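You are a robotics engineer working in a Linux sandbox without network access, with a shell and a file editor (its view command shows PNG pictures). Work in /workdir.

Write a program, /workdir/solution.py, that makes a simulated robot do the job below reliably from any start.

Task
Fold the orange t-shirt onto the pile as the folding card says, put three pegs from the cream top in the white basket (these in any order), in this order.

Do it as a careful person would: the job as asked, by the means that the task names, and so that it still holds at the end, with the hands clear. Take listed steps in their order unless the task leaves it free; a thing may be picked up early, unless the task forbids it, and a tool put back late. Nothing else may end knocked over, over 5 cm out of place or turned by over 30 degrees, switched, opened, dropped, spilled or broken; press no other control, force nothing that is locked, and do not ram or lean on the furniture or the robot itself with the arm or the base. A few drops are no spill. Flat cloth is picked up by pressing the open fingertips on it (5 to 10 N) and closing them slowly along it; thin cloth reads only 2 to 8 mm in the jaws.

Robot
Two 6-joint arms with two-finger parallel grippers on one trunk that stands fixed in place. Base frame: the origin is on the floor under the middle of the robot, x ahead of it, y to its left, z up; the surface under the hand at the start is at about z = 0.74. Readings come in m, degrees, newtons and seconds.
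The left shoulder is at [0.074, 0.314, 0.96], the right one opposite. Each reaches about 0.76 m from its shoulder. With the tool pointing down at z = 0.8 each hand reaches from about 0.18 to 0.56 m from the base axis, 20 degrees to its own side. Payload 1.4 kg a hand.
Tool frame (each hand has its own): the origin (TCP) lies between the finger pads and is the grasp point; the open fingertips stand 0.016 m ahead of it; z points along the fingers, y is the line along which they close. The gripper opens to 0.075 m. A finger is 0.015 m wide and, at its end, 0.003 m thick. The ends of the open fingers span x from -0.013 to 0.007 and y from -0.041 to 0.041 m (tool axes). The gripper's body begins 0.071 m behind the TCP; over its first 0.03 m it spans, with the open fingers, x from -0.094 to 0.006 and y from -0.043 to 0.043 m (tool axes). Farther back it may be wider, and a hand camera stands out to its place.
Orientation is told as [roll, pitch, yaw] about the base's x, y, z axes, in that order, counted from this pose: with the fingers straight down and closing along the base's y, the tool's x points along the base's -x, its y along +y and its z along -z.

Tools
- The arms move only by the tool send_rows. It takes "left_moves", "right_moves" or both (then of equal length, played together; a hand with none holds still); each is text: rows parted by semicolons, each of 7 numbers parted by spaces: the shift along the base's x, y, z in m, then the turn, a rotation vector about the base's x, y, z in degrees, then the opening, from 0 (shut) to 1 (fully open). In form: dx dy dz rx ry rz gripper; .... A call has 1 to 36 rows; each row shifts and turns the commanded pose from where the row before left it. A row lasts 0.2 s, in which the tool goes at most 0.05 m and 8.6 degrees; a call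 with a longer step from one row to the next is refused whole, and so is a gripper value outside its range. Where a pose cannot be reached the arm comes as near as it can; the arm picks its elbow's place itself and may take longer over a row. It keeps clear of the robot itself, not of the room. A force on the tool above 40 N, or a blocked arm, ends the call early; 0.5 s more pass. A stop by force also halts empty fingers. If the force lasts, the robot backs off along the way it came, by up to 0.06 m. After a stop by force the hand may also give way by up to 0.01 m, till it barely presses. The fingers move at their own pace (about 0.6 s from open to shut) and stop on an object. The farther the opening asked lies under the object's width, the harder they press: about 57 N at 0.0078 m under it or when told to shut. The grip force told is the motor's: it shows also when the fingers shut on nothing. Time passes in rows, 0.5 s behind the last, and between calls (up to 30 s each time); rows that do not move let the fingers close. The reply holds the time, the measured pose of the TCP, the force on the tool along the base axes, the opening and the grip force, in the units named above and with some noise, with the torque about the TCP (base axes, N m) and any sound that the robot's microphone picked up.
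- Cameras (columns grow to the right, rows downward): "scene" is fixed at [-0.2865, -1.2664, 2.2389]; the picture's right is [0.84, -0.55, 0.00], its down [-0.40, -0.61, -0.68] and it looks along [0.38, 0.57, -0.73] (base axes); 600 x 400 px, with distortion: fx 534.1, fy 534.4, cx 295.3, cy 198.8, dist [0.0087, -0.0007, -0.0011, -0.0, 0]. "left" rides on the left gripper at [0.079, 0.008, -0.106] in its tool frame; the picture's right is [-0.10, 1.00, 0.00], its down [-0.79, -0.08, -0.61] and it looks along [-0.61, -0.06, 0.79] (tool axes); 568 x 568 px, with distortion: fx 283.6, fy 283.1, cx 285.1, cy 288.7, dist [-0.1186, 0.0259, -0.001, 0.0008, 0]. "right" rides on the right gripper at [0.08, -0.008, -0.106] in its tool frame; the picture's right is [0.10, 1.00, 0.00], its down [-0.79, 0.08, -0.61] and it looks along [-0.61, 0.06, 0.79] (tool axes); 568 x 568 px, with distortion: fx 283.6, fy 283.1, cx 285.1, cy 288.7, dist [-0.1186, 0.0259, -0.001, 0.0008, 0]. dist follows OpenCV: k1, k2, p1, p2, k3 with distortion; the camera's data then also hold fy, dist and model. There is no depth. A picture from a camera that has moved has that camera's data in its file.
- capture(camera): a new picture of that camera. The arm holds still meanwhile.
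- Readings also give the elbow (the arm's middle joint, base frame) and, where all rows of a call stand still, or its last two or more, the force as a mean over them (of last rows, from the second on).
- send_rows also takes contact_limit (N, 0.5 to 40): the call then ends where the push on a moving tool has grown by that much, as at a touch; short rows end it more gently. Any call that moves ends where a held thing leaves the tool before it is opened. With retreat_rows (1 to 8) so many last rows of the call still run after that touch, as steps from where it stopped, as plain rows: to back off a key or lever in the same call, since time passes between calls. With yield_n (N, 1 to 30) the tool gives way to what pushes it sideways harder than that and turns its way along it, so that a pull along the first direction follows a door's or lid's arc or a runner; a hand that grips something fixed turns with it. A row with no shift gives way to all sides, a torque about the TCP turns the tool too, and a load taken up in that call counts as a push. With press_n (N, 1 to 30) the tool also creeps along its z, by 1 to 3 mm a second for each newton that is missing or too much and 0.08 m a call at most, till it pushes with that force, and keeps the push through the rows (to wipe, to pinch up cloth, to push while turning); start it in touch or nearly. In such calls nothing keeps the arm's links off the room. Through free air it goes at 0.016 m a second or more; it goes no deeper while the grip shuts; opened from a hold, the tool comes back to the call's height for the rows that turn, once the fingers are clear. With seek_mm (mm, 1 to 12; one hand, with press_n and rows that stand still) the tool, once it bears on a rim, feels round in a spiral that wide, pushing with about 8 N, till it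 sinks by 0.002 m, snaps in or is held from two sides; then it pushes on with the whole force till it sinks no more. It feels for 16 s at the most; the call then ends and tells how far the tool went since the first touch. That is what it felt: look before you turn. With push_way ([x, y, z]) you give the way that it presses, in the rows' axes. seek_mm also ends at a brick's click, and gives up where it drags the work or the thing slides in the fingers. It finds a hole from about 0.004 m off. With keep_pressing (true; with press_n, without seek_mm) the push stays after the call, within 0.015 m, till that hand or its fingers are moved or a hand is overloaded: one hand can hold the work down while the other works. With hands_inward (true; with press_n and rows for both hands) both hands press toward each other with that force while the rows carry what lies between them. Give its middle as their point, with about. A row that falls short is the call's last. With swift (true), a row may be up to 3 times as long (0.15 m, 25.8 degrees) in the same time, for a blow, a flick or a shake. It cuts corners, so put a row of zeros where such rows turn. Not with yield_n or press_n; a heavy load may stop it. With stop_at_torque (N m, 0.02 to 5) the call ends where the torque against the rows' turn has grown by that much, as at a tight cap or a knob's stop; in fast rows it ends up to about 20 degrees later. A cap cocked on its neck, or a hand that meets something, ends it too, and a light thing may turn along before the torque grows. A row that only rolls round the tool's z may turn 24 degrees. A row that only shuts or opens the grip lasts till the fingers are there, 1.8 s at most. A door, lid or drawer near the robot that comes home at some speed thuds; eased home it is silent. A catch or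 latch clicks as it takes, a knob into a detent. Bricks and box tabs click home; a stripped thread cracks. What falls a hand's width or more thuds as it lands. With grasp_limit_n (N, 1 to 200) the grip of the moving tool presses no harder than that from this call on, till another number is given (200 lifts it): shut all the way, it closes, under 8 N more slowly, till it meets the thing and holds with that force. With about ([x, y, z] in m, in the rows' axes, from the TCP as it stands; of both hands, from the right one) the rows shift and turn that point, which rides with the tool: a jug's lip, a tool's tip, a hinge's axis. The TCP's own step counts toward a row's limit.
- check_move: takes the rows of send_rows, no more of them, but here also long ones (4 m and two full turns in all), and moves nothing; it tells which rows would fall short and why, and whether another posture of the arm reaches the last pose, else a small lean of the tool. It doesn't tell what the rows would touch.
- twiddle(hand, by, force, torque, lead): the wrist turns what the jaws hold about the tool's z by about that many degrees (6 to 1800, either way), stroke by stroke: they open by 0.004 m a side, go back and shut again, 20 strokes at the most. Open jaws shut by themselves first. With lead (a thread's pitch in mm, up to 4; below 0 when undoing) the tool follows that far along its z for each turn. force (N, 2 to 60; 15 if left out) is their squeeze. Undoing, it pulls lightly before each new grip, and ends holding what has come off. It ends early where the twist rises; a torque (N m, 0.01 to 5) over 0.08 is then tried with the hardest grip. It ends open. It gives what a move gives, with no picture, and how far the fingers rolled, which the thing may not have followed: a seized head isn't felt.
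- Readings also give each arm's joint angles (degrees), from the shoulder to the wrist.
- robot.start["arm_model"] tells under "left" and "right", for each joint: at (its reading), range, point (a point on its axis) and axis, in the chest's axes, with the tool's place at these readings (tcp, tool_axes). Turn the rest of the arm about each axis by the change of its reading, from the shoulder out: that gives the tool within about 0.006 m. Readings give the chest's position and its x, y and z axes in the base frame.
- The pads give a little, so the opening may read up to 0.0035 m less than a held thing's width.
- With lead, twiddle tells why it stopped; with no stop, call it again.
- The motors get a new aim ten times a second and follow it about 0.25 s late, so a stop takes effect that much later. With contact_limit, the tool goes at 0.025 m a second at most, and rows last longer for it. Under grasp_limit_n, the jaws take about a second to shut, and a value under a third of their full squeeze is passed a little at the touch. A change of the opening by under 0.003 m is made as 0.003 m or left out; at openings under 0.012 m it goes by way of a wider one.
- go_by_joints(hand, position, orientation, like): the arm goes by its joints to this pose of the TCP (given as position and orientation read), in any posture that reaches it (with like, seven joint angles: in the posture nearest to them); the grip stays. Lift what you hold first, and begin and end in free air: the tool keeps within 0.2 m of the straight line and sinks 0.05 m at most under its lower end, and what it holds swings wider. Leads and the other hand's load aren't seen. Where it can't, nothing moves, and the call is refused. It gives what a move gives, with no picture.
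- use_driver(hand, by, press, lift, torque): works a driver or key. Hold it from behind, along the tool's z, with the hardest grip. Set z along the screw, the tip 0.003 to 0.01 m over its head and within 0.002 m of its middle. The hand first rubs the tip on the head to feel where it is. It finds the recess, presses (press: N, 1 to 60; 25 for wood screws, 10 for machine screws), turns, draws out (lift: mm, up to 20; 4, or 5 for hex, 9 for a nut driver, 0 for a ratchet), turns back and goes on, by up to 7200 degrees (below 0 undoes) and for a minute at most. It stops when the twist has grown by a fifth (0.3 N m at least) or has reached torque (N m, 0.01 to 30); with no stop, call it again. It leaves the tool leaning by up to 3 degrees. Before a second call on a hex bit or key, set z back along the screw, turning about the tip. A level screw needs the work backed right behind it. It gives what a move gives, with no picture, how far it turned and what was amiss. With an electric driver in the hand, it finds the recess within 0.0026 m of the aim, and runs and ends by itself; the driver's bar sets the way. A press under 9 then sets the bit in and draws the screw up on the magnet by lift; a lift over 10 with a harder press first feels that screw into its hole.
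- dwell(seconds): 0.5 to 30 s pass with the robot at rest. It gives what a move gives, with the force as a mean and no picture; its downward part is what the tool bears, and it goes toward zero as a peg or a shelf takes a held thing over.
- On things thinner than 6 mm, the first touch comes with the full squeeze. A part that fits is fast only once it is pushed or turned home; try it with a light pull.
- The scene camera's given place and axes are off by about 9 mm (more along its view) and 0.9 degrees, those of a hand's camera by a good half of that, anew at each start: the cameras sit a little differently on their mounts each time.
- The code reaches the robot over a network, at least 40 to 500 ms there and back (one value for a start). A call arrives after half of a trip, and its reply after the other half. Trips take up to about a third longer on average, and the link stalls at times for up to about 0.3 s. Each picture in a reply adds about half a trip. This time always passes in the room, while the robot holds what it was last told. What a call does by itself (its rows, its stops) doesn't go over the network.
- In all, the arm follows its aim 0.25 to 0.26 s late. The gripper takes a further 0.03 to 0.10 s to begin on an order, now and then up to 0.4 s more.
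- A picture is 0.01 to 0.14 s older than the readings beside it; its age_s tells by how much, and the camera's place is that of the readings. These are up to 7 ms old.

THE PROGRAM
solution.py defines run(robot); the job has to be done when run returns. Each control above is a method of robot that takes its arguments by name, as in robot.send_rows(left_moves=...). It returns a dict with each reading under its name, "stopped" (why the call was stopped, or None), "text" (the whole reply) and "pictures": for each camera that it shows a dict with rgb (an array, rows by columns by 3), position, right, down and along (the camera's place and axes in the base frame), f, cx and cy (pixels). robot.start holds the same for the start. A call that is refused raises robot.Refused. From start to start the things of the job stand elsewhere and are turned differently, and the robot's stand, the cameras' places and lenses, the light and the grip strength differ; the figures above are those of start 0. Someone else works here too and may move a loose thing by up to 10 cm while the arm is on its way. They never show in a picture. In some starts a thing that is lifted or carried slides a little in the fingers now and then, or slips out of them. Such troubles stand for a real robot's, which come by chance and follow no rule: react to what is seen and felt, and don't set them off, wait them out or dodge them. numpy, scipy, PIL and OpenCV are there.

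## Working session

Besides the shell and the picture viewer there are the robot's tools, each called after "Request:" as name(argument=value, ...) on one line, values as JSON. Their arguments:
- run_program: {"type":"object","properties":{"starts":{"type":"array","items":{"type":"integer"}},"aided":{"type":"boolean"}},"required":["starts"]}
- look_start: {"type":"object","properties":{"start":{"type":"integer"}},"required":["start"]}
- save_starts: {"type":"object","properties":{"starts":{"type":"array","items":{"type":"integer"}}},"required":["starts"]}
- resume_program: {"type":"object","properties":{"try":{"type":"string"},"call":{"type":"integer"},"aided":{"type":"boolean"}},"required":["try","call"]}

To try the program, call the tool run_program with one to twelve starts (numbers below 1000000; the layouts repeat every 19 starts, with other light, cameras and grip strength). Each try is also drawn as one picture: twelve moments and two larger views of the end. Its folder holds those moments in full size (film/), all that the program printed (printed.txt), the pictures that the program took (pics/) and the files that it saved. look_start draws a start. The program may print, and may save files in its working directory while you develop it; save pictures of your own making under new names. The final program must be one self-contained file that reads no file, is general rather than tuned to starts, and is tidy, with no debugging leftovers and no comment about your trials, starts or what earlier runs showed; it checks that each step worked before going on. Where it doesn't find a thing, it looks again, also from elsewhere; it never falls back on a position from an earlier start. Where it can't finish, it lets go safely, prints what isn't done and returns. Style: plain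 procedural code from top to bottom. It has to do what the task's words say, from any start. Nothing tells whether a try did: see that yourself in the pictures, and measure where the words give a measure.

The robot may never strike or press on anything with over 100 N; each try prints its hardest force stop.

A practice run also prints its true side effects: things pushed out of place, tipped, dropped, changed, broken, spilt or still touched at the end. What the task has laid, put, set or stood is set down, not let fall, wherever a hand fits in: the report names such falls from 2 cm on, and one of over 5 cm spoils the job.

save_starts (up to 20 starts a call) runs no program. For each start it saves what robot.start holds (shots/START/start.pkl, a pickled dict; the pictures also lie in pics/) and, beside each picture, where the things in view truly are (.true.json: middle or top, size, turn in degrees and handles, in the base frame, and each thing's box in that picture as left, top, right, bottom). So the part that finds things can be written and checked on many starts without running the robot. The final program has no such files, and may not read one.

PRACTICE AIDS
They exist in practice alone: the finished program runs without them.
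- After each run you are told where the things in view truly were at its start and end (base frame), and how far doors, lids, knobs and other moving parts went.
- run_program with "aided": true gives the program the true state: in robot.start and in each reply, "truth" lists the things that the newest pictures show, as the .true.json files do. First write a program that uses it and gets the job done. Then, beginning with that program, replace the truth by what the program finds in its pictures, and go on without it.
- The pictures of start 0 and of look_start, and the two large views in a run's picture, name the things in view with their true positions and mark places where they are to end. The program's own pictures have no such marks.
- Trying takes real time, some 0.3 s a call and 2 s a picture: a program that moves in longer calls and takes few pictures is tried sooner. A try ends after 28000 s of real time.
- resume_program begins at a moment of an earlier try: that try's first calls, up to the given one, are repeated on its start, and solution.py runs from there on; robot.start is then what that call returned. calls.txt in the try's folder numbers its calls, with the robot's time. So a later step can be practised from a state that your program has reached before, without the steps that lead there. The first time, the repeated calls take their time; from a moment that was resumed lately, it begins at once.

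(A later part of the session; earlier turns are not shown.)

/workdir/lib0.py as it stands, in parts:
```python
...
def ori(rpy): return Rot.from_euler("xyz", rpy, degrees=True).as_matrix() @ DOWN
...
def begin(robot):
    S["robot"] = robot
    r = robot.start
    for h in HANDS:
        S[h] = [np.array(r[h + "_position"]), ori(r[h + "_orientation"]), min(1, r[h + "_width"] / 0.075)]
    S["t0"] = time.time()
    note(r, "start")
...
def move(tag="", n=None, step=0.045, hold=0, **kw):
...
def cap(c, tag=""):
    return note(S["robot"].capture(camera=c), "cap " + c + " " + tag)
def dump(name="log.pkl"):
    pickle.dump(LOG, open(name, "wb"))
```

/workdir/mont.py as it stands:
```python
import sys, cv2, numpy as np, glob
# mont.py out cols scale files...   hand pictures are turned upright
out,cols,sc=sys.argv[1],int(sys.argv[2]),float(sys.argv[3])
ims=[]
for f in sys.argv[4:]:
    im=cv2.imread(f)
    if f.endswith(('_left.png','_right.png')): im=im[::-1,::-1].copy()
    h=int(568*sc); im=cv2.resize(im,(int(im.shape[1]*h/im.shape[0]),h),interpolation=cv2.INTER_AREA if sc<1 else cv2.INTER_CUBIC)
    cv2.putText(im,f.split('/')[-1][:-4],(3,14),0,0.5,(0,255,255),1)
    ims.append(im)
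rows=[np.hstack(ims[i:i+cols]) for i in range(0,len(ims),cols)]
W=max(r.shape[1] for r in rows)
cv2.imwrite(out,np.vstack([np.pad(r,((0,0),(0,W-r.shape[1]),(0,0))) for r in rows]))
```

View /workdir/v/a.png

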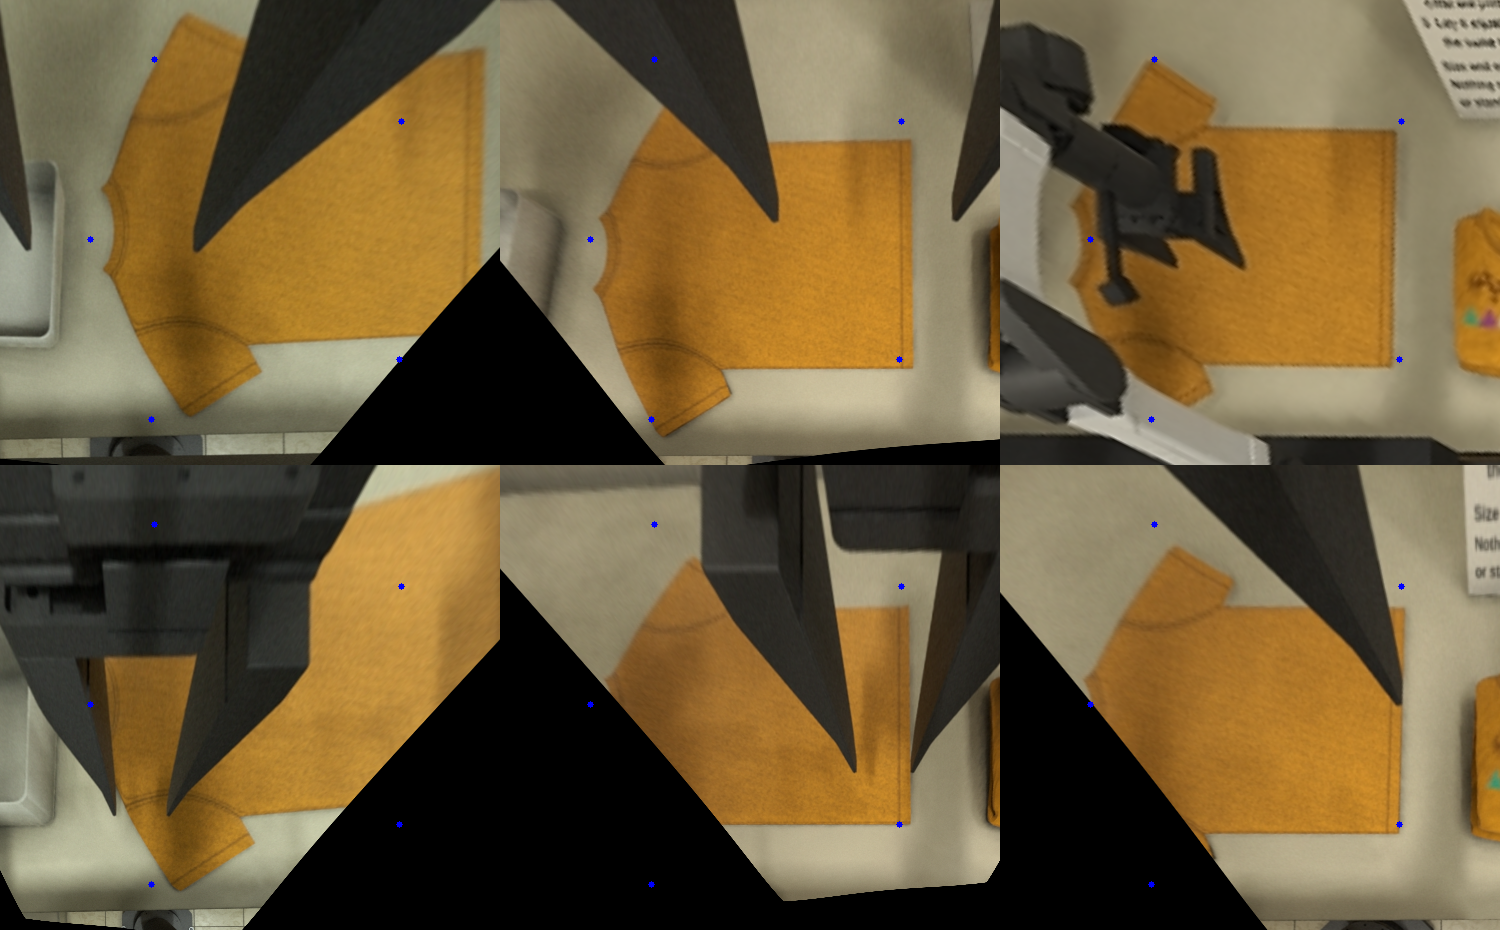

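```bash
cd /workdir; cat > e2.py <<'EOF'
def tilt(h, p, t, yaw):
    b = np.array([0.06, 0.3 if h == "left" else -0.3]); d = np.array(p[:2]) - b; d /= np.linalg.norm(d)
    return Rot.from_rotvec(np.array([d[1], -d[0], 0]) * np.radians(t)).as_matrix() @ ori([0, 0, yaw])
def run(robot):
    begin(robot)
    sh = [t for t in robot.start["truth"]["things"] if t["name"] == "orange t-shirt"][0] if isinstance(robot.start["truth"], dict) else [t for t in robot.start["truth"] if t["name"] == "orange t-shirt"][0]
    cx, cy = sh["centre"][:2]
    park = {"left": ([0.25, 0.48, 1.0], ori([0, 0, 0]), 1), "right": ([0.27, -0.5, 1.0], ori([0, 0, 0]), 1)}
    move("park", **park)
    cap("scene")
    for h, s in (("left", 1), ("right", -1)):
        for dx, dy, z, t, yaw in [(-0.12, 0.1, 1.0, 10, -20), (-0.05, 0.05, 1.03, 20, 0), (0.0, 0.08, 0.97, 15, -60), (0.0, 0.12, 0.95, 15, -90), (-0.05, 0.1, 0.9, 5, -45),
                                  (-0.12, 0.1, 0.86, 0, 0), (-0.12, 0.0, 0.82, 0, -20), (-0.02, 0.12, 0.80, 10, -80), (0.03, 0.1, 0.82, 25, -30), (-0.05, -0.03, 0.88, 15, 30), (-0.12, 0.1, 1.0, 10, -20)]:
            p = [cx + dx, cy + s * dy, z]
            move("p", **{h: (p, tilt(h, p, t, s * yaw), 1)}, hold=1)
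            cap(h)
        move("park", **park)
    dump()
EOF
cat lib0.py e2.py > solution.py
```

```text
(no output)
```

Request:
run_program(starts=[0,3,22,38], aided=true)

```text
start 0: the program ran to its end; ended at 55 s after 48 calls; force stops 0; side effects: none; picture: runs/004_start0/film.png
truly, at the start (base frame, m): orange t-shirt middle [0.465, -0.079, 0.742], its own corners (two of the hem, then the upper outer ends) [[0.63, -0.312, 0.742], [0.297, -0.309, 0.742], [0.213, 0.038, 0.743], [0.718, 0.034, 0.743]], the middle of its top edge [0.466, 0.124, 0.742], 100% lying open; peg middle [0.22, -0.562, 0.746], turned -78.0 degrees; white basket top [0.424, 0.294, 0.744], turned -95.0 degrees; peg middle [0.338, 0.467, 0.746], turned -148.0 degrees; peg middle [0.436, 0.449, 0.746], turned 176.0 degrees; folded orange t-shirt middle [0.397, -0.503, 0.771], turned -92.0 degrees; folded orange t-shirt middle [0.395, -0.503, 0.75], turned -95.0 degrees; white basket middle [0.424, 0.294, 0.765], turned -95.0 degrees; blue scrap tray middle [0.28, -0.71, 0.751], turned -90.0 degrees
truly, at the end (base frame, m): orange t-shirt middle [0.465, -0.079, 0.742], its own corners (two of the hem, then the upper outer ends) [[0.63, -0.312, 0.742], [0.297, -0.309, 0.742], [0.213, 0.038, 0.743], [0.718, 0.034, 0.743]], the middle of its top edge [0.466, 0.124, 0.742], 100% lying open; peg middle [0.22, -0.562, 0.746], turned -78.0 degrees; white basket top [0.424, 0.294, 0.744], turned -95.0 degrees; peg middle [0.338, 0.467, 0.746], turned -148.0 degrees; peg middle [0.436, 0.449, 0.746], turned 176.0 degrees; folded orange t-shirt middle [0.397, -0.503, 0.771], turned -92.0 degrees; folded orange t-shirt middle [0.395, -0.503, 0.75], turned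 -95.0 degrees; blue scrap tray middle [0.28, -0.71, 0.751], turned -90.0 degrees; white basket middle [0.424, 0.294, 0.765], turned -95.0 degrees; new wheel middle [0.265, -0.845, 0.75], turned -90.0 degrees
  4.6  36. ] [-4.3 -6.3 39.2] F [-1.6, -2.8, -2.7] w 0.075 0.1
    r [0.4105, -0.131, 1.0293] err [-4.5 -2.  -0.7] [-0.5  0.3  0.5] F [-4.6, -2.0, -2.9] w 0.075 0.1
p t=34.7 wall=62 stop=None
    l [0.2225, 0.4847, 1.0361] err [-27.5   4.7  36.1] [-4.3 -6.3 39.2] F [-1.7, -2.9, -2.8] w 0.075 0.0
    r [0.463, -0.1578, 0.9783] err [-2.   1.2  8.3] [ 1.1 -0.8 -0.9] F [0.6, -0.5, 1.4] w 0.075 0.1
p t=36.5 wall=67 stop=None
    l [0.2225, 0.4848, 1.0362] err [-27.5   4.8  36.2] [-4.3 -6.4 39.2] F [-1.1, -2.0, -2.6] w 0.075 0.1
    r [0.4634, -0.1954, 0.943] err [-1.6  3.6 -7. ] [ 0.1  1.4 -0.7] F [3.6, 3.0, 0.9] w 0.075 0.0
p t=38.8 wall=71 stop=None
    l [0.2226, 0.4849, 1.0363] err [-27.4   4.9  36.3] [-4.3 -6.4 39.2] F [-1.8, -2.8, -2.7] w 0.075 0.1
    r [0.4195, -0.1809, 0.9078] err [ 4.5 -1.9  7.8] [-0.  -1.6  0.5] F [-2.3, -0.9, 0.9] w 0.075 0.1
p t=41.1 wall=75 stop=None
    l [0.2227, 0.485, 1.0364] err [-27.3   5.   36.4] [-4.3 -6.4 39.2] F [-1.8, -2.2, -2.2] w 0.075 0.0
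    r [0.3435, -0.18, 0.8559] err [-1.5 -1.  -4.1] [-1.1  1.1  1. ] F [3.9, 1.8, -0.2] w 0.075 0.1
p t=42.7 wall=79 stop=None
    l [0.2227, 0.4852, 1.0363] err [-27.3   5.2  36.3] [-4.3 -6.4 39.2] F [-1.7, -2.9, -1.6] w 0.075 0.1
    r [0.3414, -0.0826, 0.8234] err [-3.6 -3.6  3.4] [-0.3 -0.1 -0.6] F [-2.7, -1.9, 1.3] w 0.075 0.1
p t=45.4 wall=84 stop=None
    l [0.2228, 0.4852, 1.0364] err [-27.2   5.2  36.4] [-4.3 -6.4 39.2] F [-0.5, -2.3, -1.1] w 0.075 0.0
    r [0.441, -0.2022, 0.7934] err [-4.  -3.2 -6.6] [-1.   1.3 -0.8] F [4.6, 1.3, -1.8] w 0.075 0.1
p t=47.8 wall=88 stop=None
    l [0.2228, 0.4853, 1.0365] err [-27.2   5.3  36.5] [-4.3 -6.5 39.2] F [-1.4, -1.6, -1.4] w 0.075 0.1
    r [0.485, -0.1789, 0.8111] err [-10.    0.1  -8.9] [-0.7  2.2  1.2] F [-1.6, -0.4, -0.8] w 0.075 0.0
p t=50.4 wall=95 stop=None
    l [0.2229, 0.4854, 1.0366] err [-27.1   5.4  36.6] [-4.3 -6.5 39.2] F [-0.8, -1.3, -2.2] w 0.075 0.0
    r [0.4128, -0.0556, 0.8653] err [ -2.2  -6.6 -14.7] [-1.5  0.9  0.5] F [0.8, 1.4, -1.2] w 0.075 0.1
p t=52.9 wall=100 stop=None
    l [0.223, 0.4855, 1.0367] err [-27.    5.5  36.7] [-4.3 -6.5 39.2] F [0.1, -2.5, -1.2] w 0.075 0.1
    r [0.3435, -0.1767, 0.993] err [-1.5  2.3 -7. ] [ 0.3  1.2 -0.5] F [-0.1, 0.7, -1.8] w 0.075 0.1
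park t=55.2 wall=105 stop=None
    l [0.223, 0.4856, 1.0367] err [-27.    5.6  36.7] [-4.3 -6.5 39.2] F [-1.0, -0.8, -1.4] w 0.075 0.1
    r [0.2679, -0.4992, 0.9989] err [-2.1  0.8 -1.1] [-0.4 -0.9 -1.5] F [-3.3, 1.3, -2.8] w 0.075 0.1

start 3: the program ran to its end; ended at 55 s after 48 calls; force stops 0; side effects: none; picture: runs/004_start3/film.png
truly, at the start (base frame, m): orange t-shirt middle [0.465, 0.008, 0.742], its own corners (two of the hem, then the upper outer ends) [[0.296, 0.238, 0.742], [0.629, 0.242, 0.742], [0.719, -0.103, 0.743], [0.214, -0.109, 0.743]], the middle of its top edge [0.468, -0.194, 0.742], 100% lying open; peg middle [0.536, -0.614, 0.746], turned 54.0 degrees; white basket top [0.445, 0.425, 0.744], turned -81.0 degrees; peg middle [0.255, 0.39, 0.746], turned 168.0 degrees; peg middle [0.411, 0.652, 0.746], turned -37.0 degrees; folded orange t-shirt middle [0.376, -0.388, 0.771], turned -80.0 degrees; folded orange t-shirt middle [0.375, -0.378, 0.75], turned -83.0 degrees; blue scrap tray middle [0.28, -0.61, 0.751], turned -90.0 degrees; white basket middle [0.445, 0.425, 0.765], turned -81.0 degrees; new wheel middle [0.265, -0.745, 0.75], turned -90.0 degrees
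truly, at the end (base frame, m): orange t-shirt middle [0.465, 0.008, 0.742], its own corners (two of the hem, then the upper outer ends) [[0.296, 0.238, 0.742], [0.629, 0.242, 0.742], [0.719, -0.103, 0.743], [0.214, -0.109, 0.743]], the middle of its top edge [0.468, -0.194, 0.742], 100% lying open; peg middle [0.536, -0.614, 0.746], turned 54.0 degrees; white basket top [0.445, 0.425, 0.744], turned -81.0 degrees; peg middle [0.255, 0.39, 0.746], turned 168.0 degrees; folded orange t-shirt middle [0.376, -0.388, 0.771], turned -80.0 degrees; blue scrap tray middle [0.28, -0.61, 0.751], turned -90.0 degrees; folded orange t-shirt middle [0.375, -0.378, 0.75], turned -83.0 degrees; white basket middle [0.445, 0.425, 0.765], turned -81.0 degrees; new wheel middle [0.265, -0.745, 0.75], turned -90.0 degrees; lock knob middle [0.305, -0.945, 0.934], turned -90.0 degrees
l [0.2506, 0.4788, 1.0002] err [ 0.6 -1.2  0.2] [-0.1 -0.4  0.6] F [-2.2, -1.8, -1.4] w 0.075 0.0
    r [0.4069, -0.0444, 1.029] err [-8.1 -2.4 -1. ] [-0.5 -0.1  1.2] F [-6.1, -3.6, -2.6] w 0.075 0.0
p t=34.9 wall=58 stop=None
    l [0.2507, 0.4789, 1.0003] err [ 0.7 -1.1  0.3] [-0.1 -0.4  0.6] F [-2.7, -1.3, -2.1] w 0.075 0.0
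    r [0.4602, -0.0702, 0.98] err [-4.8  1.8 10. ] [ 1.3 -0.2 -0.8] F [-1.7, 0.1, 0.5] w 0.075 0.1
p t=36.6 wall=61 stop=None
    l [0.2508, 0.479, 1.0003] err [ 0.8 -1.   0.3] [-0.1 -0.4  0.6] F [-2.6, -2.2, -1.7] w 0.075 0.1
    r [0.4613, -0.1087, 0.9417] err [-3.7  3.3 -8.3] [-0.2  2.  -0.6] F [4.6, 3.6, 1.4] w 0.075 0.1
p t=38.7 wall=65 stop=None
    l [0.2509, 0.4791, 1.0004] err [ 0.9 -0.9  0.4] [ 0.  -0.5  0.6] F [-2.3, -1.2, -1.4] w 0.075 0.0
    r [0.419, -0.0938, 0.905] err [ 4.  -1.8  5. ] [ 0.3 -1.5  0.8] F [-1.7, -1.7, 0.2] w 0.075 0.0
p t=40.8 wall=69 stop=None
    l [0.251, 0.4791, 1.0005] err [ 1.  -0.9  0.5] [ 0.  -0.5  0.6] F [-2.4, -2.1, -1.9] w 0.075 0.0
    r [0.3443, -0.0965, 0.8544] err [-0.7 -4.5 -5.6] [-1.2  1.1  0.6] F [4.0, 2.7, 0.1] w 0.075 0.0
p t=42.3 wall=72 stop=None
    l [0.251, 0.4792, 1.0005] err [ 1.  -0.8  0.5] [ 0.  -0.5  0.6] F [-2.0, -1.4, -1.6] w 0.075 0.0
    r [0.3449, 0.0082, 0.8232] err [-0.1  0.2  3.2] [ 0.3 -0.8 -0.8] F [-4.7, -4.6, -1.4] w 0.075 0.1
p t=44.8 wall=77 stop=None
    l [0.2511, 0.4793, 1.0005] err [ 1.1 -0.7  0.5] [ 0.  -0.5  0.6] F [-2.1, -1.4, -1.3] w 0.075 0.1
    r [0.4408, -0.1149, 0.7922] err [-4.2 -2.9 -7.8] [-0.9  1.3 -1.2] F [3.8, 3.3, -0.8] w 0.075 0.1
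p t=47.1 wall=81 stop=None
    l [0.2512, 0.4794, 1.0006] err [ 1.2 -0.6  0.6] [ 0.  -0.5  0.5] F [-1.9, -1.4, -1.5] w 0.075 0.0
    r [0.4803, -0.0958, 0.8015] err [-14.7  -3.8 -18.5] [-1.6  3.1  1.4] F [0.5, -0.4, -1.3] w 0.075 0.1
p t=49.7 wall=86 stop=None
    l [0.2512, 0.4795, 1.0007] err [ 1.2 -0.5  0.7] [ 0.  -0.5  0.5] F [-1.4, -1.4, -1.5] w 0.075 0.1
    r [0.4123, 0.0332, 0.868] err [ -2.7  -4.8 -12. ] [-1.3  0.4  0.7] F [-1.9, -1.7, -2.7] w 0.075 0.1
p t=52.0 wall=90 stop=None
    l [0.2513, 0.4795, 1.0007] err [ 1.3 -0.5  0.7] [ 0.  -0.5  0.5] F [-1.7, -0.9, -1.0] w 0.075 0.1
    r [0.3479, -0.0875, 0.9975] err [ 2.9  4.5 -2.5] [ 0.8 -0.2 -0.9] F [2.7, 2.5, 1.2] w 0.075 0.0
park t=54.7 wall=94 stop=None
    l [0.2514, 0.4796, 1.0008] err [ 1.4 -0.4  0.8] [ 0.  -0.5  0.5] F [-1.3, -0.5, -1.2] w 0.075 0.0
    r [0.2718, -0.5, 0.9979] err [ 1.8  0.  -2.1] [-0.3 -1.  -1.6] F [-3.2, 2.8, -3.5] w 0.075 0.0

start 22: the program ran to its end; ended at 54 s after 48 calls; force stops 0; side effects: none; picture: runs/004_start22/film.png
truly, at the start (base frame, m): orange t-shirt middle [0.465, 0.009, 0.742], its own corners (two of the hem, then the upper outer ends) [[0.295, 0.238, 0.742], [0.629, 0.243, 0.742], [0.719, -0.103, 0.743], [0.214, -0.109, 0.743]], the middle of its top edge [0.468, -0.194, 0.742], 100% lying open; peg middle [0.537, -0.613, 0.746], turned 54.0 degrees; white basket top [0.444, 0.425, 0.744], turned -81.0 degrees; peg middle [0.255, 0.39, 0.746], turned 168.0 degrees; peg middle [0.411, 0.652, 0.746], turned -37.0 degrees; blue scrap tray middle [0.28, -0.61, 0.751], turned -90.0 degrees; folded orange t-shirt middle [0.376, -0.388, 0.771], turned -80.0 degrees; folded orange t-shirt middle [0.375, -0.378, 0.75], turned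 -83.0 degrees; new wheel middle [0.265, -0.745, 0.75], turned -90.0 degrees; white basket middle [0.444, 0.425, 0.765], turned -81.0 degrees; folding card middle [0.725, -0.421, 0.881], turned -103.0 degrees; gumball machine leaflet middle [0.679, -0.815, 0.873], turned -90.0 degrees
truly, at the end (base frame, m): orange t-shirt middle [0.465, 0.009, 0.742], its own corners (two of the hem, then the upper outer ends) [[0.295, 0.238, 0.742], [0.629, 0.243, 0.742], [0.719, -0.103, 0.743], [0.214, -0.109, 0.743]], the middle of its top edge [0.468, -0.194, 0.742], 100% lying open; peg middle [0.537, -0.613, 0.746], turned 54.0 degrees; white basket top [0.444, 0.425, 0.744], turned -81.0 degrees; peg middle [0.255, 0.39, 0.746], turned 168.0 degrees; peg middle [0.411, 0.652, 0.746], turned -37.0 degrees; folded orange t-shirt middle [0.376, -0.388, 0.771], turned -80.0 degrees; blue scrap tray middle [0.28, -0.61, 0.751], turned -90.0 degrees; folded orange t-shirt middle [0.375, -0.378, 0.75], turned -83.0 degrees; white basket middle [0.444, 0.425, 0.765], turned -81.0 degrees; new wheel middle [0.265, -0.745, 0.75], turned -90.0 degrees
2474, 0.4792, 0.9971] err [-2.6 -0.8 -2.9] [-0.2 -0.7  0.5] F [-2.4, -2.2, -2.1] w 0.075 0.1
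    r [0.4086, -0.0446, 1.0289] err [-6.4 -3.6 -1.1] [-0.6 -0.   1.1] F [-5.4, -3.4, -3.3] w 0.075 0.0
p t=34.5 wall=59 stop=None
    l [0.2475, 0.4793, 0.9972] err [-2.5 -0.7 -2.8] [-0.1 -0.7  0.5] F [-2.5, -2.9, -2.2] w 0.075 0.1
    r [0.4602, -0.0692, 0.9776] err [-4.8  1.8  7.6] [ 1.  -0.2 -0.9] F [0.1, -0.4, 1.4] w 0.075 0.0
p t=36.2 wall=63 stop=None
    l [0.2476, 0.4793, 0.9973] err [-2.4 -0.7 -2.7] [-0.1 -0.8  0.5] F [-2.0, -2.3, -2.1] w 0.075 0.1
    r [0.4612, -0.1081, 0.9423] err [-3.8  2.9 -7.7] [-0.2  1.6 -0.6] F [4.9, 3.5, 2.1] w 0.075 0.1
p t=38.4 wall=67 stop=None
    l [0.2477, 0.4795, 0.9974] err [-2.3 -0.5 -2.6] [-0.1 -0.8  0.5] F [-1.5, -2.6, -3.3] w 0.075 0.1
    r [0.4161, -0.0951, 0.9053] err [ 1.1 -4.1  5.3] [-0.3 -0.7  0.9] F [-5.2, -4.5, -0.2] w 0.075 0.1
p t=40.5 wall=71 stop=None
    l [0.2478, 0.4795, 0.9975] err [-2.2 -0.5 -2.5] [-0.1 -0.8  0.5] F [-2.9, -2.8, -2.6] w 0.075 0.1
    r [0.3435, -0.0969, 0.8543] err [-1.5 -5.9 -5.7] [-1.3  1.3  0.8] F [3.0, 1.9, -0.6] w 0.075 0.0
p t=42.0 wall=75 stop=None
    l [0.2479, 0.4797, 0.9981] err [-2.1 -0.3 -1.9] [-0.1 -0.8  0.5] F [-1.9, -3.1, -1.8] w 0.075 0.1
    r [0.3455, 0.0067, 0.8221] err [ 0.5 -2.3  2.1] [ 0.5 -0.8 -0.8] F [-4.9, -4.0, -0.9] w 0.075 0.1
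p t=44.5 wall=79 stop=None
    l [0.248, 0.4798, 0.9982] err [-2.  -0.2 -1.8] [-0.1 -0.8  0.5] F [-1.9, -1.1, -1.2] w 0.075 0.1
    r [0.4396, -0.1161, 0.7935] err [-5.4 -5.1 -6.5] [-1.3  1.2 -1.2] F [4.8, 2.4, -1.8] w 0.075 0.1
p t=46.8 wall=83 stop=None
    l [0.2481, 0.4799, 0.9983] err [-1.9 -0.1 -1.7] [-0.1 -0.8  0.5] F [-2.5, -2.0, -2.1] w 0.075 0.1
    r [0.4817, -0.0943, 0.8043] err [-13.3  -3.3 -15.7] [-1.4  2.8  1.4] F [-1.7, 0.5, -1.3] w 0.075 0.1
p t=49.2 wall=88 stop=None
    l [0.2482, 0.48, 0.9984] err [-1.8  0.  -1.6] [ 0.  -0.8  0.5] F [-1.7, -2.7, -1.6] w 0.075 0.1
    r [0.413, 0.0333, 0.8708] err [-2.  -5.7 -9.2] [-1.1  0.4  1. ] F [-1.9, -2.7, -1.7] w 0.075 0.1
p t=51.5 wall=93 stop=None
    l [0.2483, 0.48, 0.9985] err [-1.7  0.  -1.5] [ 0.  -0.9  0.5] F [-1.6, -2.1, -1.5] w 0.075 0.2
    r [0.3459, -0.0848, 0.9965] err [ 0.9  6.2 -3.5] [ 0.4  0.6 -0.8] F [1.2, 2.7, 0.1] w 0.075 0.1
park t=54.2 wall=97 stop=None
    l [0.2484, 0.4801, 0.9986] err [-1.6  0.1 -1.4] [ 0.  -0.9  0.5] F [-1.5, -1.9, -2.2] w 0.075 0.0
    r [0.2682, -0.4953, 0.9975] err [-1.8  4.7 -2.5] [-0.  -0.8 -1.6] F [-3.7, 1.8, -2.1] w 0.075 0.0

start 38: the program ran to its end; ended at 53 s after 48 calls; force stops 0; side effects: none; picture: runs/004_start38/film.png
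truly, at the start (base frame, m): orange t-shirt middle [0.465, -0.079, 0.742], its own corners (two of the hem, then the upper outer ends) [[0.63, -0.312, 0.742], [0.297, -0.309, 0.742], [0.213, 0.038, 0.743], [0.718, 0.034, 0.743]], the middle of its top edge [0.466, 0.124, 0.742], 100% lying open; peg middle [0.22, -0.562, 0.746], turned -78.0 degrees; white basket top [0.424, 0.294, 0.744], turned -95.0 degrees; peg middle [0.338, 0.467, 0.746], turned -148.0 degrees; peg middle [0.436, 0.449, 0.746], turned 176.0 degrees; folded orange t-shirt middle [0.397, -0.503, 0.771], turned -92.0 degrees; folded orange t-shirt middle [0.395, -0.503, 0.75], turned -95.0 degrees; white basket middle [0.424, 0.294, 0.765], turned -95.0 degrees; blue scrap tray middle [0.28, -0.71, 0.751], turned -90.0 degrees
truly, at the end (base frame, m): orange t-shirt middle [0.465, -0.079, 0.742], its own corners (two of the hem, then the upper outer ends) [[0.63, -0.312, 0.742], [0.297, -0.309, 0.742], [0.213, 0.038, 0.743], [0.718, 0.034, 0.743]], the middle of its top edge [0.466, 0.124, 0.742], 100% lying open; peg middle [0.22, -0.562, 0.746], turned -78.0 degrees; white basket top [0.424, 0.294, 0.744], turned -95.0 degrees; peg middle [0.338, 0.467, 0.746], turned -148.0 degrees; peg middle [0.436, 0.449, 0.746], turned 176.0 degrees; folded orange t-shirt middle [0.397, -0.503, 0.771], turned -92.0 degrees; folded orange t-shirt middle [0.395, -0.503, 0.75], turned -95.0 degrees; blue scrap tray middle [0.28, -0.71, 0.751], turned -90.0 degrees; white basket middle [0.424, 0.294, 0.765], turned -95.0 degrees; new wheel middle [0.265, -0.845, 0.75], turned -90.0 degrees
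3  38.9] [-5.4 -7.1 39.7] F [-1.5, -2.1, -2.5] w 0.075 0.0
    r [0.4077, -0.1345, 1.0299] err [-7.3 -5.5 -0.1] [-0.6  0.4  0.4] F [-4.5, -1.5, -3.8] w 0.075 0.0
p t=33.6 wall=60 stop=None
    l [0.2236, 0.4873, 1.039] err [-26.4   7.3  39. ] [-5.4 -7.2 39.7] F [-1.9, -2.1, -2.2] w 0.075 0.1
    r [0.4623, -0.1605, 0.9786] err [-2.7 -1.5  8.6] [ 1.1 -0.8 -1. ] F [0.0, -0.6, 2.3] w 0.075 0.0
p t=35.3 wall=64 stop=None
    l [0.2237, 0.4874, 1.0391] err [-26.3   7.4  39.1] [-5.4 -7.2 39.7] F [-0.7, -2.1, -3.0] w 0.075 0.2
    r [0.4613, -0.1962, 0.9416] err [-3.7  2.8 -8.4] [ 0.1  1.8 -0.4] F [3.7, 1.9, 0.6] w 0.075 0.0
p t=37.4 wall=68 stop=None
    l [0.2238, 0.4875, 1.0392] err [-26.2   7.5  39.2] [-5.4 -7.2 39.6] F [-1.8, -3.0, -1.2] w 0.075 0.0
    r [0.419, -0.1809, 0.9068] err [ 4.  -1.9  6.8] [-0.1 -1.7  0.8] F [-2.4, -0.9, 0.2] w 0.075 0.0
p t=39.5 wall=71 stop=None
    l [0.2238, 0.4876, 1.0393] err [-26.2   7.6  39.3] [-5.4 -7.2 39.6] F [-1.2, -2.3, -2.3] w 0.075 0.0
    r [0.3439, -0.1805, 0.8563] err [-1.1 -1.5 -3.7] [-1.2  1.1  1.3] F [3.4, 2.5, -0.7] w 0.075 0.0
p t=41.0 wall=75 stop=None
    l [0.2237, 0.4876, 1.0392] err [-26.3   7.6  39.2] [-5.4 -7.2 39.6] F [-2.0, -2.7, -2.2] w 0.075 0.0
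    r [0.3416, -0.0807, 0.8244] err [-3.4 -1.7  4.4] [-0.4 -0.1 -0.5] F [-3.0, -3.3, 0.2] w 0.075 0.0
p t=43.5 wall=79 stop=None
    l [0.2239, 0.4876, 1.0393] err [-26.1   7.6  39.3] [-5.4 -7.2 39.6] F [-0.8, -2.3, -2.4] w 0.075 0.1
    r [0.442, -0.2024, 0.7926] err [-3.  -3.4 -7.4] [-0.9  1.2 -1.1] F [5.2, 1.0, -1.1] w 0.075 0.0
p t=45.8 wall=83 stop=None
    l [0.2239, 0.4877, 1.0393] err [-26.1   7.7  39.3] [-5.4 -7.3 39.6] F [-1.5, -0.8, -2.6] w 0.075 0.1
    r [0.4818, -0.1803, 0.8065] err [-13.2  -1.3 -13.5] [-0.8  3.   1.1] F [-1.4, 1.1, -2.2] w 0.075 0.1
p t=48.3 wall=87 stop=None
    l [0.224, 0.4878, 1.0394] err [-26.    7.8  39.4] [-5.4 -7.3 39.6] F [-1.5, -2.2, -2.3] w 0.075 0.1
    r [0.4139, -0.0558, 0.8669] err [ -1.1  -6.8 -13.1] [-1.6  1.   0.4] F [0.6, 0.3, -2.1] w 0.075 0.0
p t=50.6 wall=90 stop=None
    l [0.224, 0.4878, 1.0395] err [-26.    7.8  39.5] [-5.4 -7.3 39.6] F [-1.1, -1.6, -2.4] w 0.075 0.1
    r [0.3429, -0.1757, 0.99] err [ -2.1   3.3 -10. ] [ 0.2  1.2 -0.5] F [0.2, 1.8, -0.4] w 0.075 0.2
park t=53.0 wall=95 stop=None
    l [0.2241, 0.4879, 1.0396] err [-25.9   7.9  39.6] [-5.4 -7.3 39.6] F [-1.2, -1.5, -2.5] w 0.075 0.0
    r [0.2695, -0.4996, 0.9986] err [-0.5  0.4 -1.4] [-0.3 -0.6 -0.9] F [-2.5, 4.4, -1.9] w 0.075 0.0
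```

```bash
cd /workdir; ls runs; for d in runs/00[4-9]*; do tail -3 $d/printed.txt | head -1; grep -c "stop=None" $d/printed.txt; done
```

```text
002_start0
003_start0
004_start0
004_start22
004_start3
004_start38
park t=55.2 wall=105 stop=None
25
park t=54.2 wall=97 stop=None
25
park t=54.7 wall=94 stop=None
25
park t=53.0 wall=95 stop=None
25
```

```bash
cd /workdir; grep -A2 "^p " runs/004_start0/printed.txt | grep "^    l" | head -12 | cut -c1-90; python3 - <<'EOF'
import pickle
L=pickle.load(open('runs/004_start0/log.pkl','rb'))
for tag,r,c in L:
    t=[l for l in r['text'].split('\n') if 'reach' in l or 'short' in l or 'itself' in l]
    if t: print(tag,t)
print(type(L[0][1]['truth']), L[2][1].keys(), L[2][1]['text'][:300])
EOF
python3 mont.py v/a.png 6 0.5 runs/004_start3/pics/0[0-4]*_{left,right}.png
```

```text
    l [0.3437, 0.0225, 1.0017] err [-1.3  1.5  1.7] [-1.  -0.5 -0.7] F [-4.1, 4.5, -3.6] w
    l [0.4355, -0.0451, 1.0486] err [ 20.5 -16.1  18.6] [-5.1 -7.3 -0.9] F [-6.1, 4.0, -5.
    l [0.4568, -0.0547, 1.0474] err [ -8.2 -55.7  77.4] [-28.6   1.7  48.3] F [-5.7, 4.0, 
    l [0.4181, 0.0159, 0.9929] err [-46.9 -25.1  42.9] [-14.2  10.1  50.6] F [6.0, -4.7, 3
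    l [0.3696, -0.0001, 0.942] err [-45.4 -21.1  42. ] [-7.   2.6 51.7] F [4.8, -3.8, 0.2]
    l [0.2971, -0.0027, 0.9064] err [-47.9 -23.7  46.4] [-1.2 -3.5 52.1] F [3.6, -3.7, 0.7
    l [0.3009, -0.1042, 0.8765] err [-44.1 -25.2  56.5] [-5.  -3.5 53.5] F [-4.0, 5.6, -1.
    l [0.396, 0.0199, 0.8412] err [-49.  -21.1  41.2] [-10.5   7.2  52.5] F [5.2, -3.7, -1
    l [0.4441, -0.0047, 0.8609] err [-50.9 -25.7  40.9] [-21.1  10.7  45.9] F [4.6, -2.6, 
    l [0.3855, -0.1054, 0.9246] err [-29.5   3.6  44.6] [-9.  -0.3 37.7] F [-3.3, 4.5, -0.
    l [0.319, 0.0254, 1.0299] err [-26.    4.4  29.9] [-10.3   0.6  39. ] F [-0.8, -0.7, -
    l [0.2223, 0.4846, 1.0359] err [-27.7   4.6  35.9] [-4.3 -6.3 39.2] F [-1.3, -1.6, -2.
p ['left hand out of reach, approached as far as the arm can: row 2 (row 2: joint 4 at its end (1 is at the shoulder); short by 0.011 m and 8.0 degrees)']
p ['left hand out of reach, approached as far as the arm can: row 7 (row 7: joint 6 at its end (1 is at the shoulder); short by 0.017 m and 6.0 degrees)']
<class 'list'> dict_keys(['stopped', 'text', 'taken', 'truth', 'pictures']) taken
```

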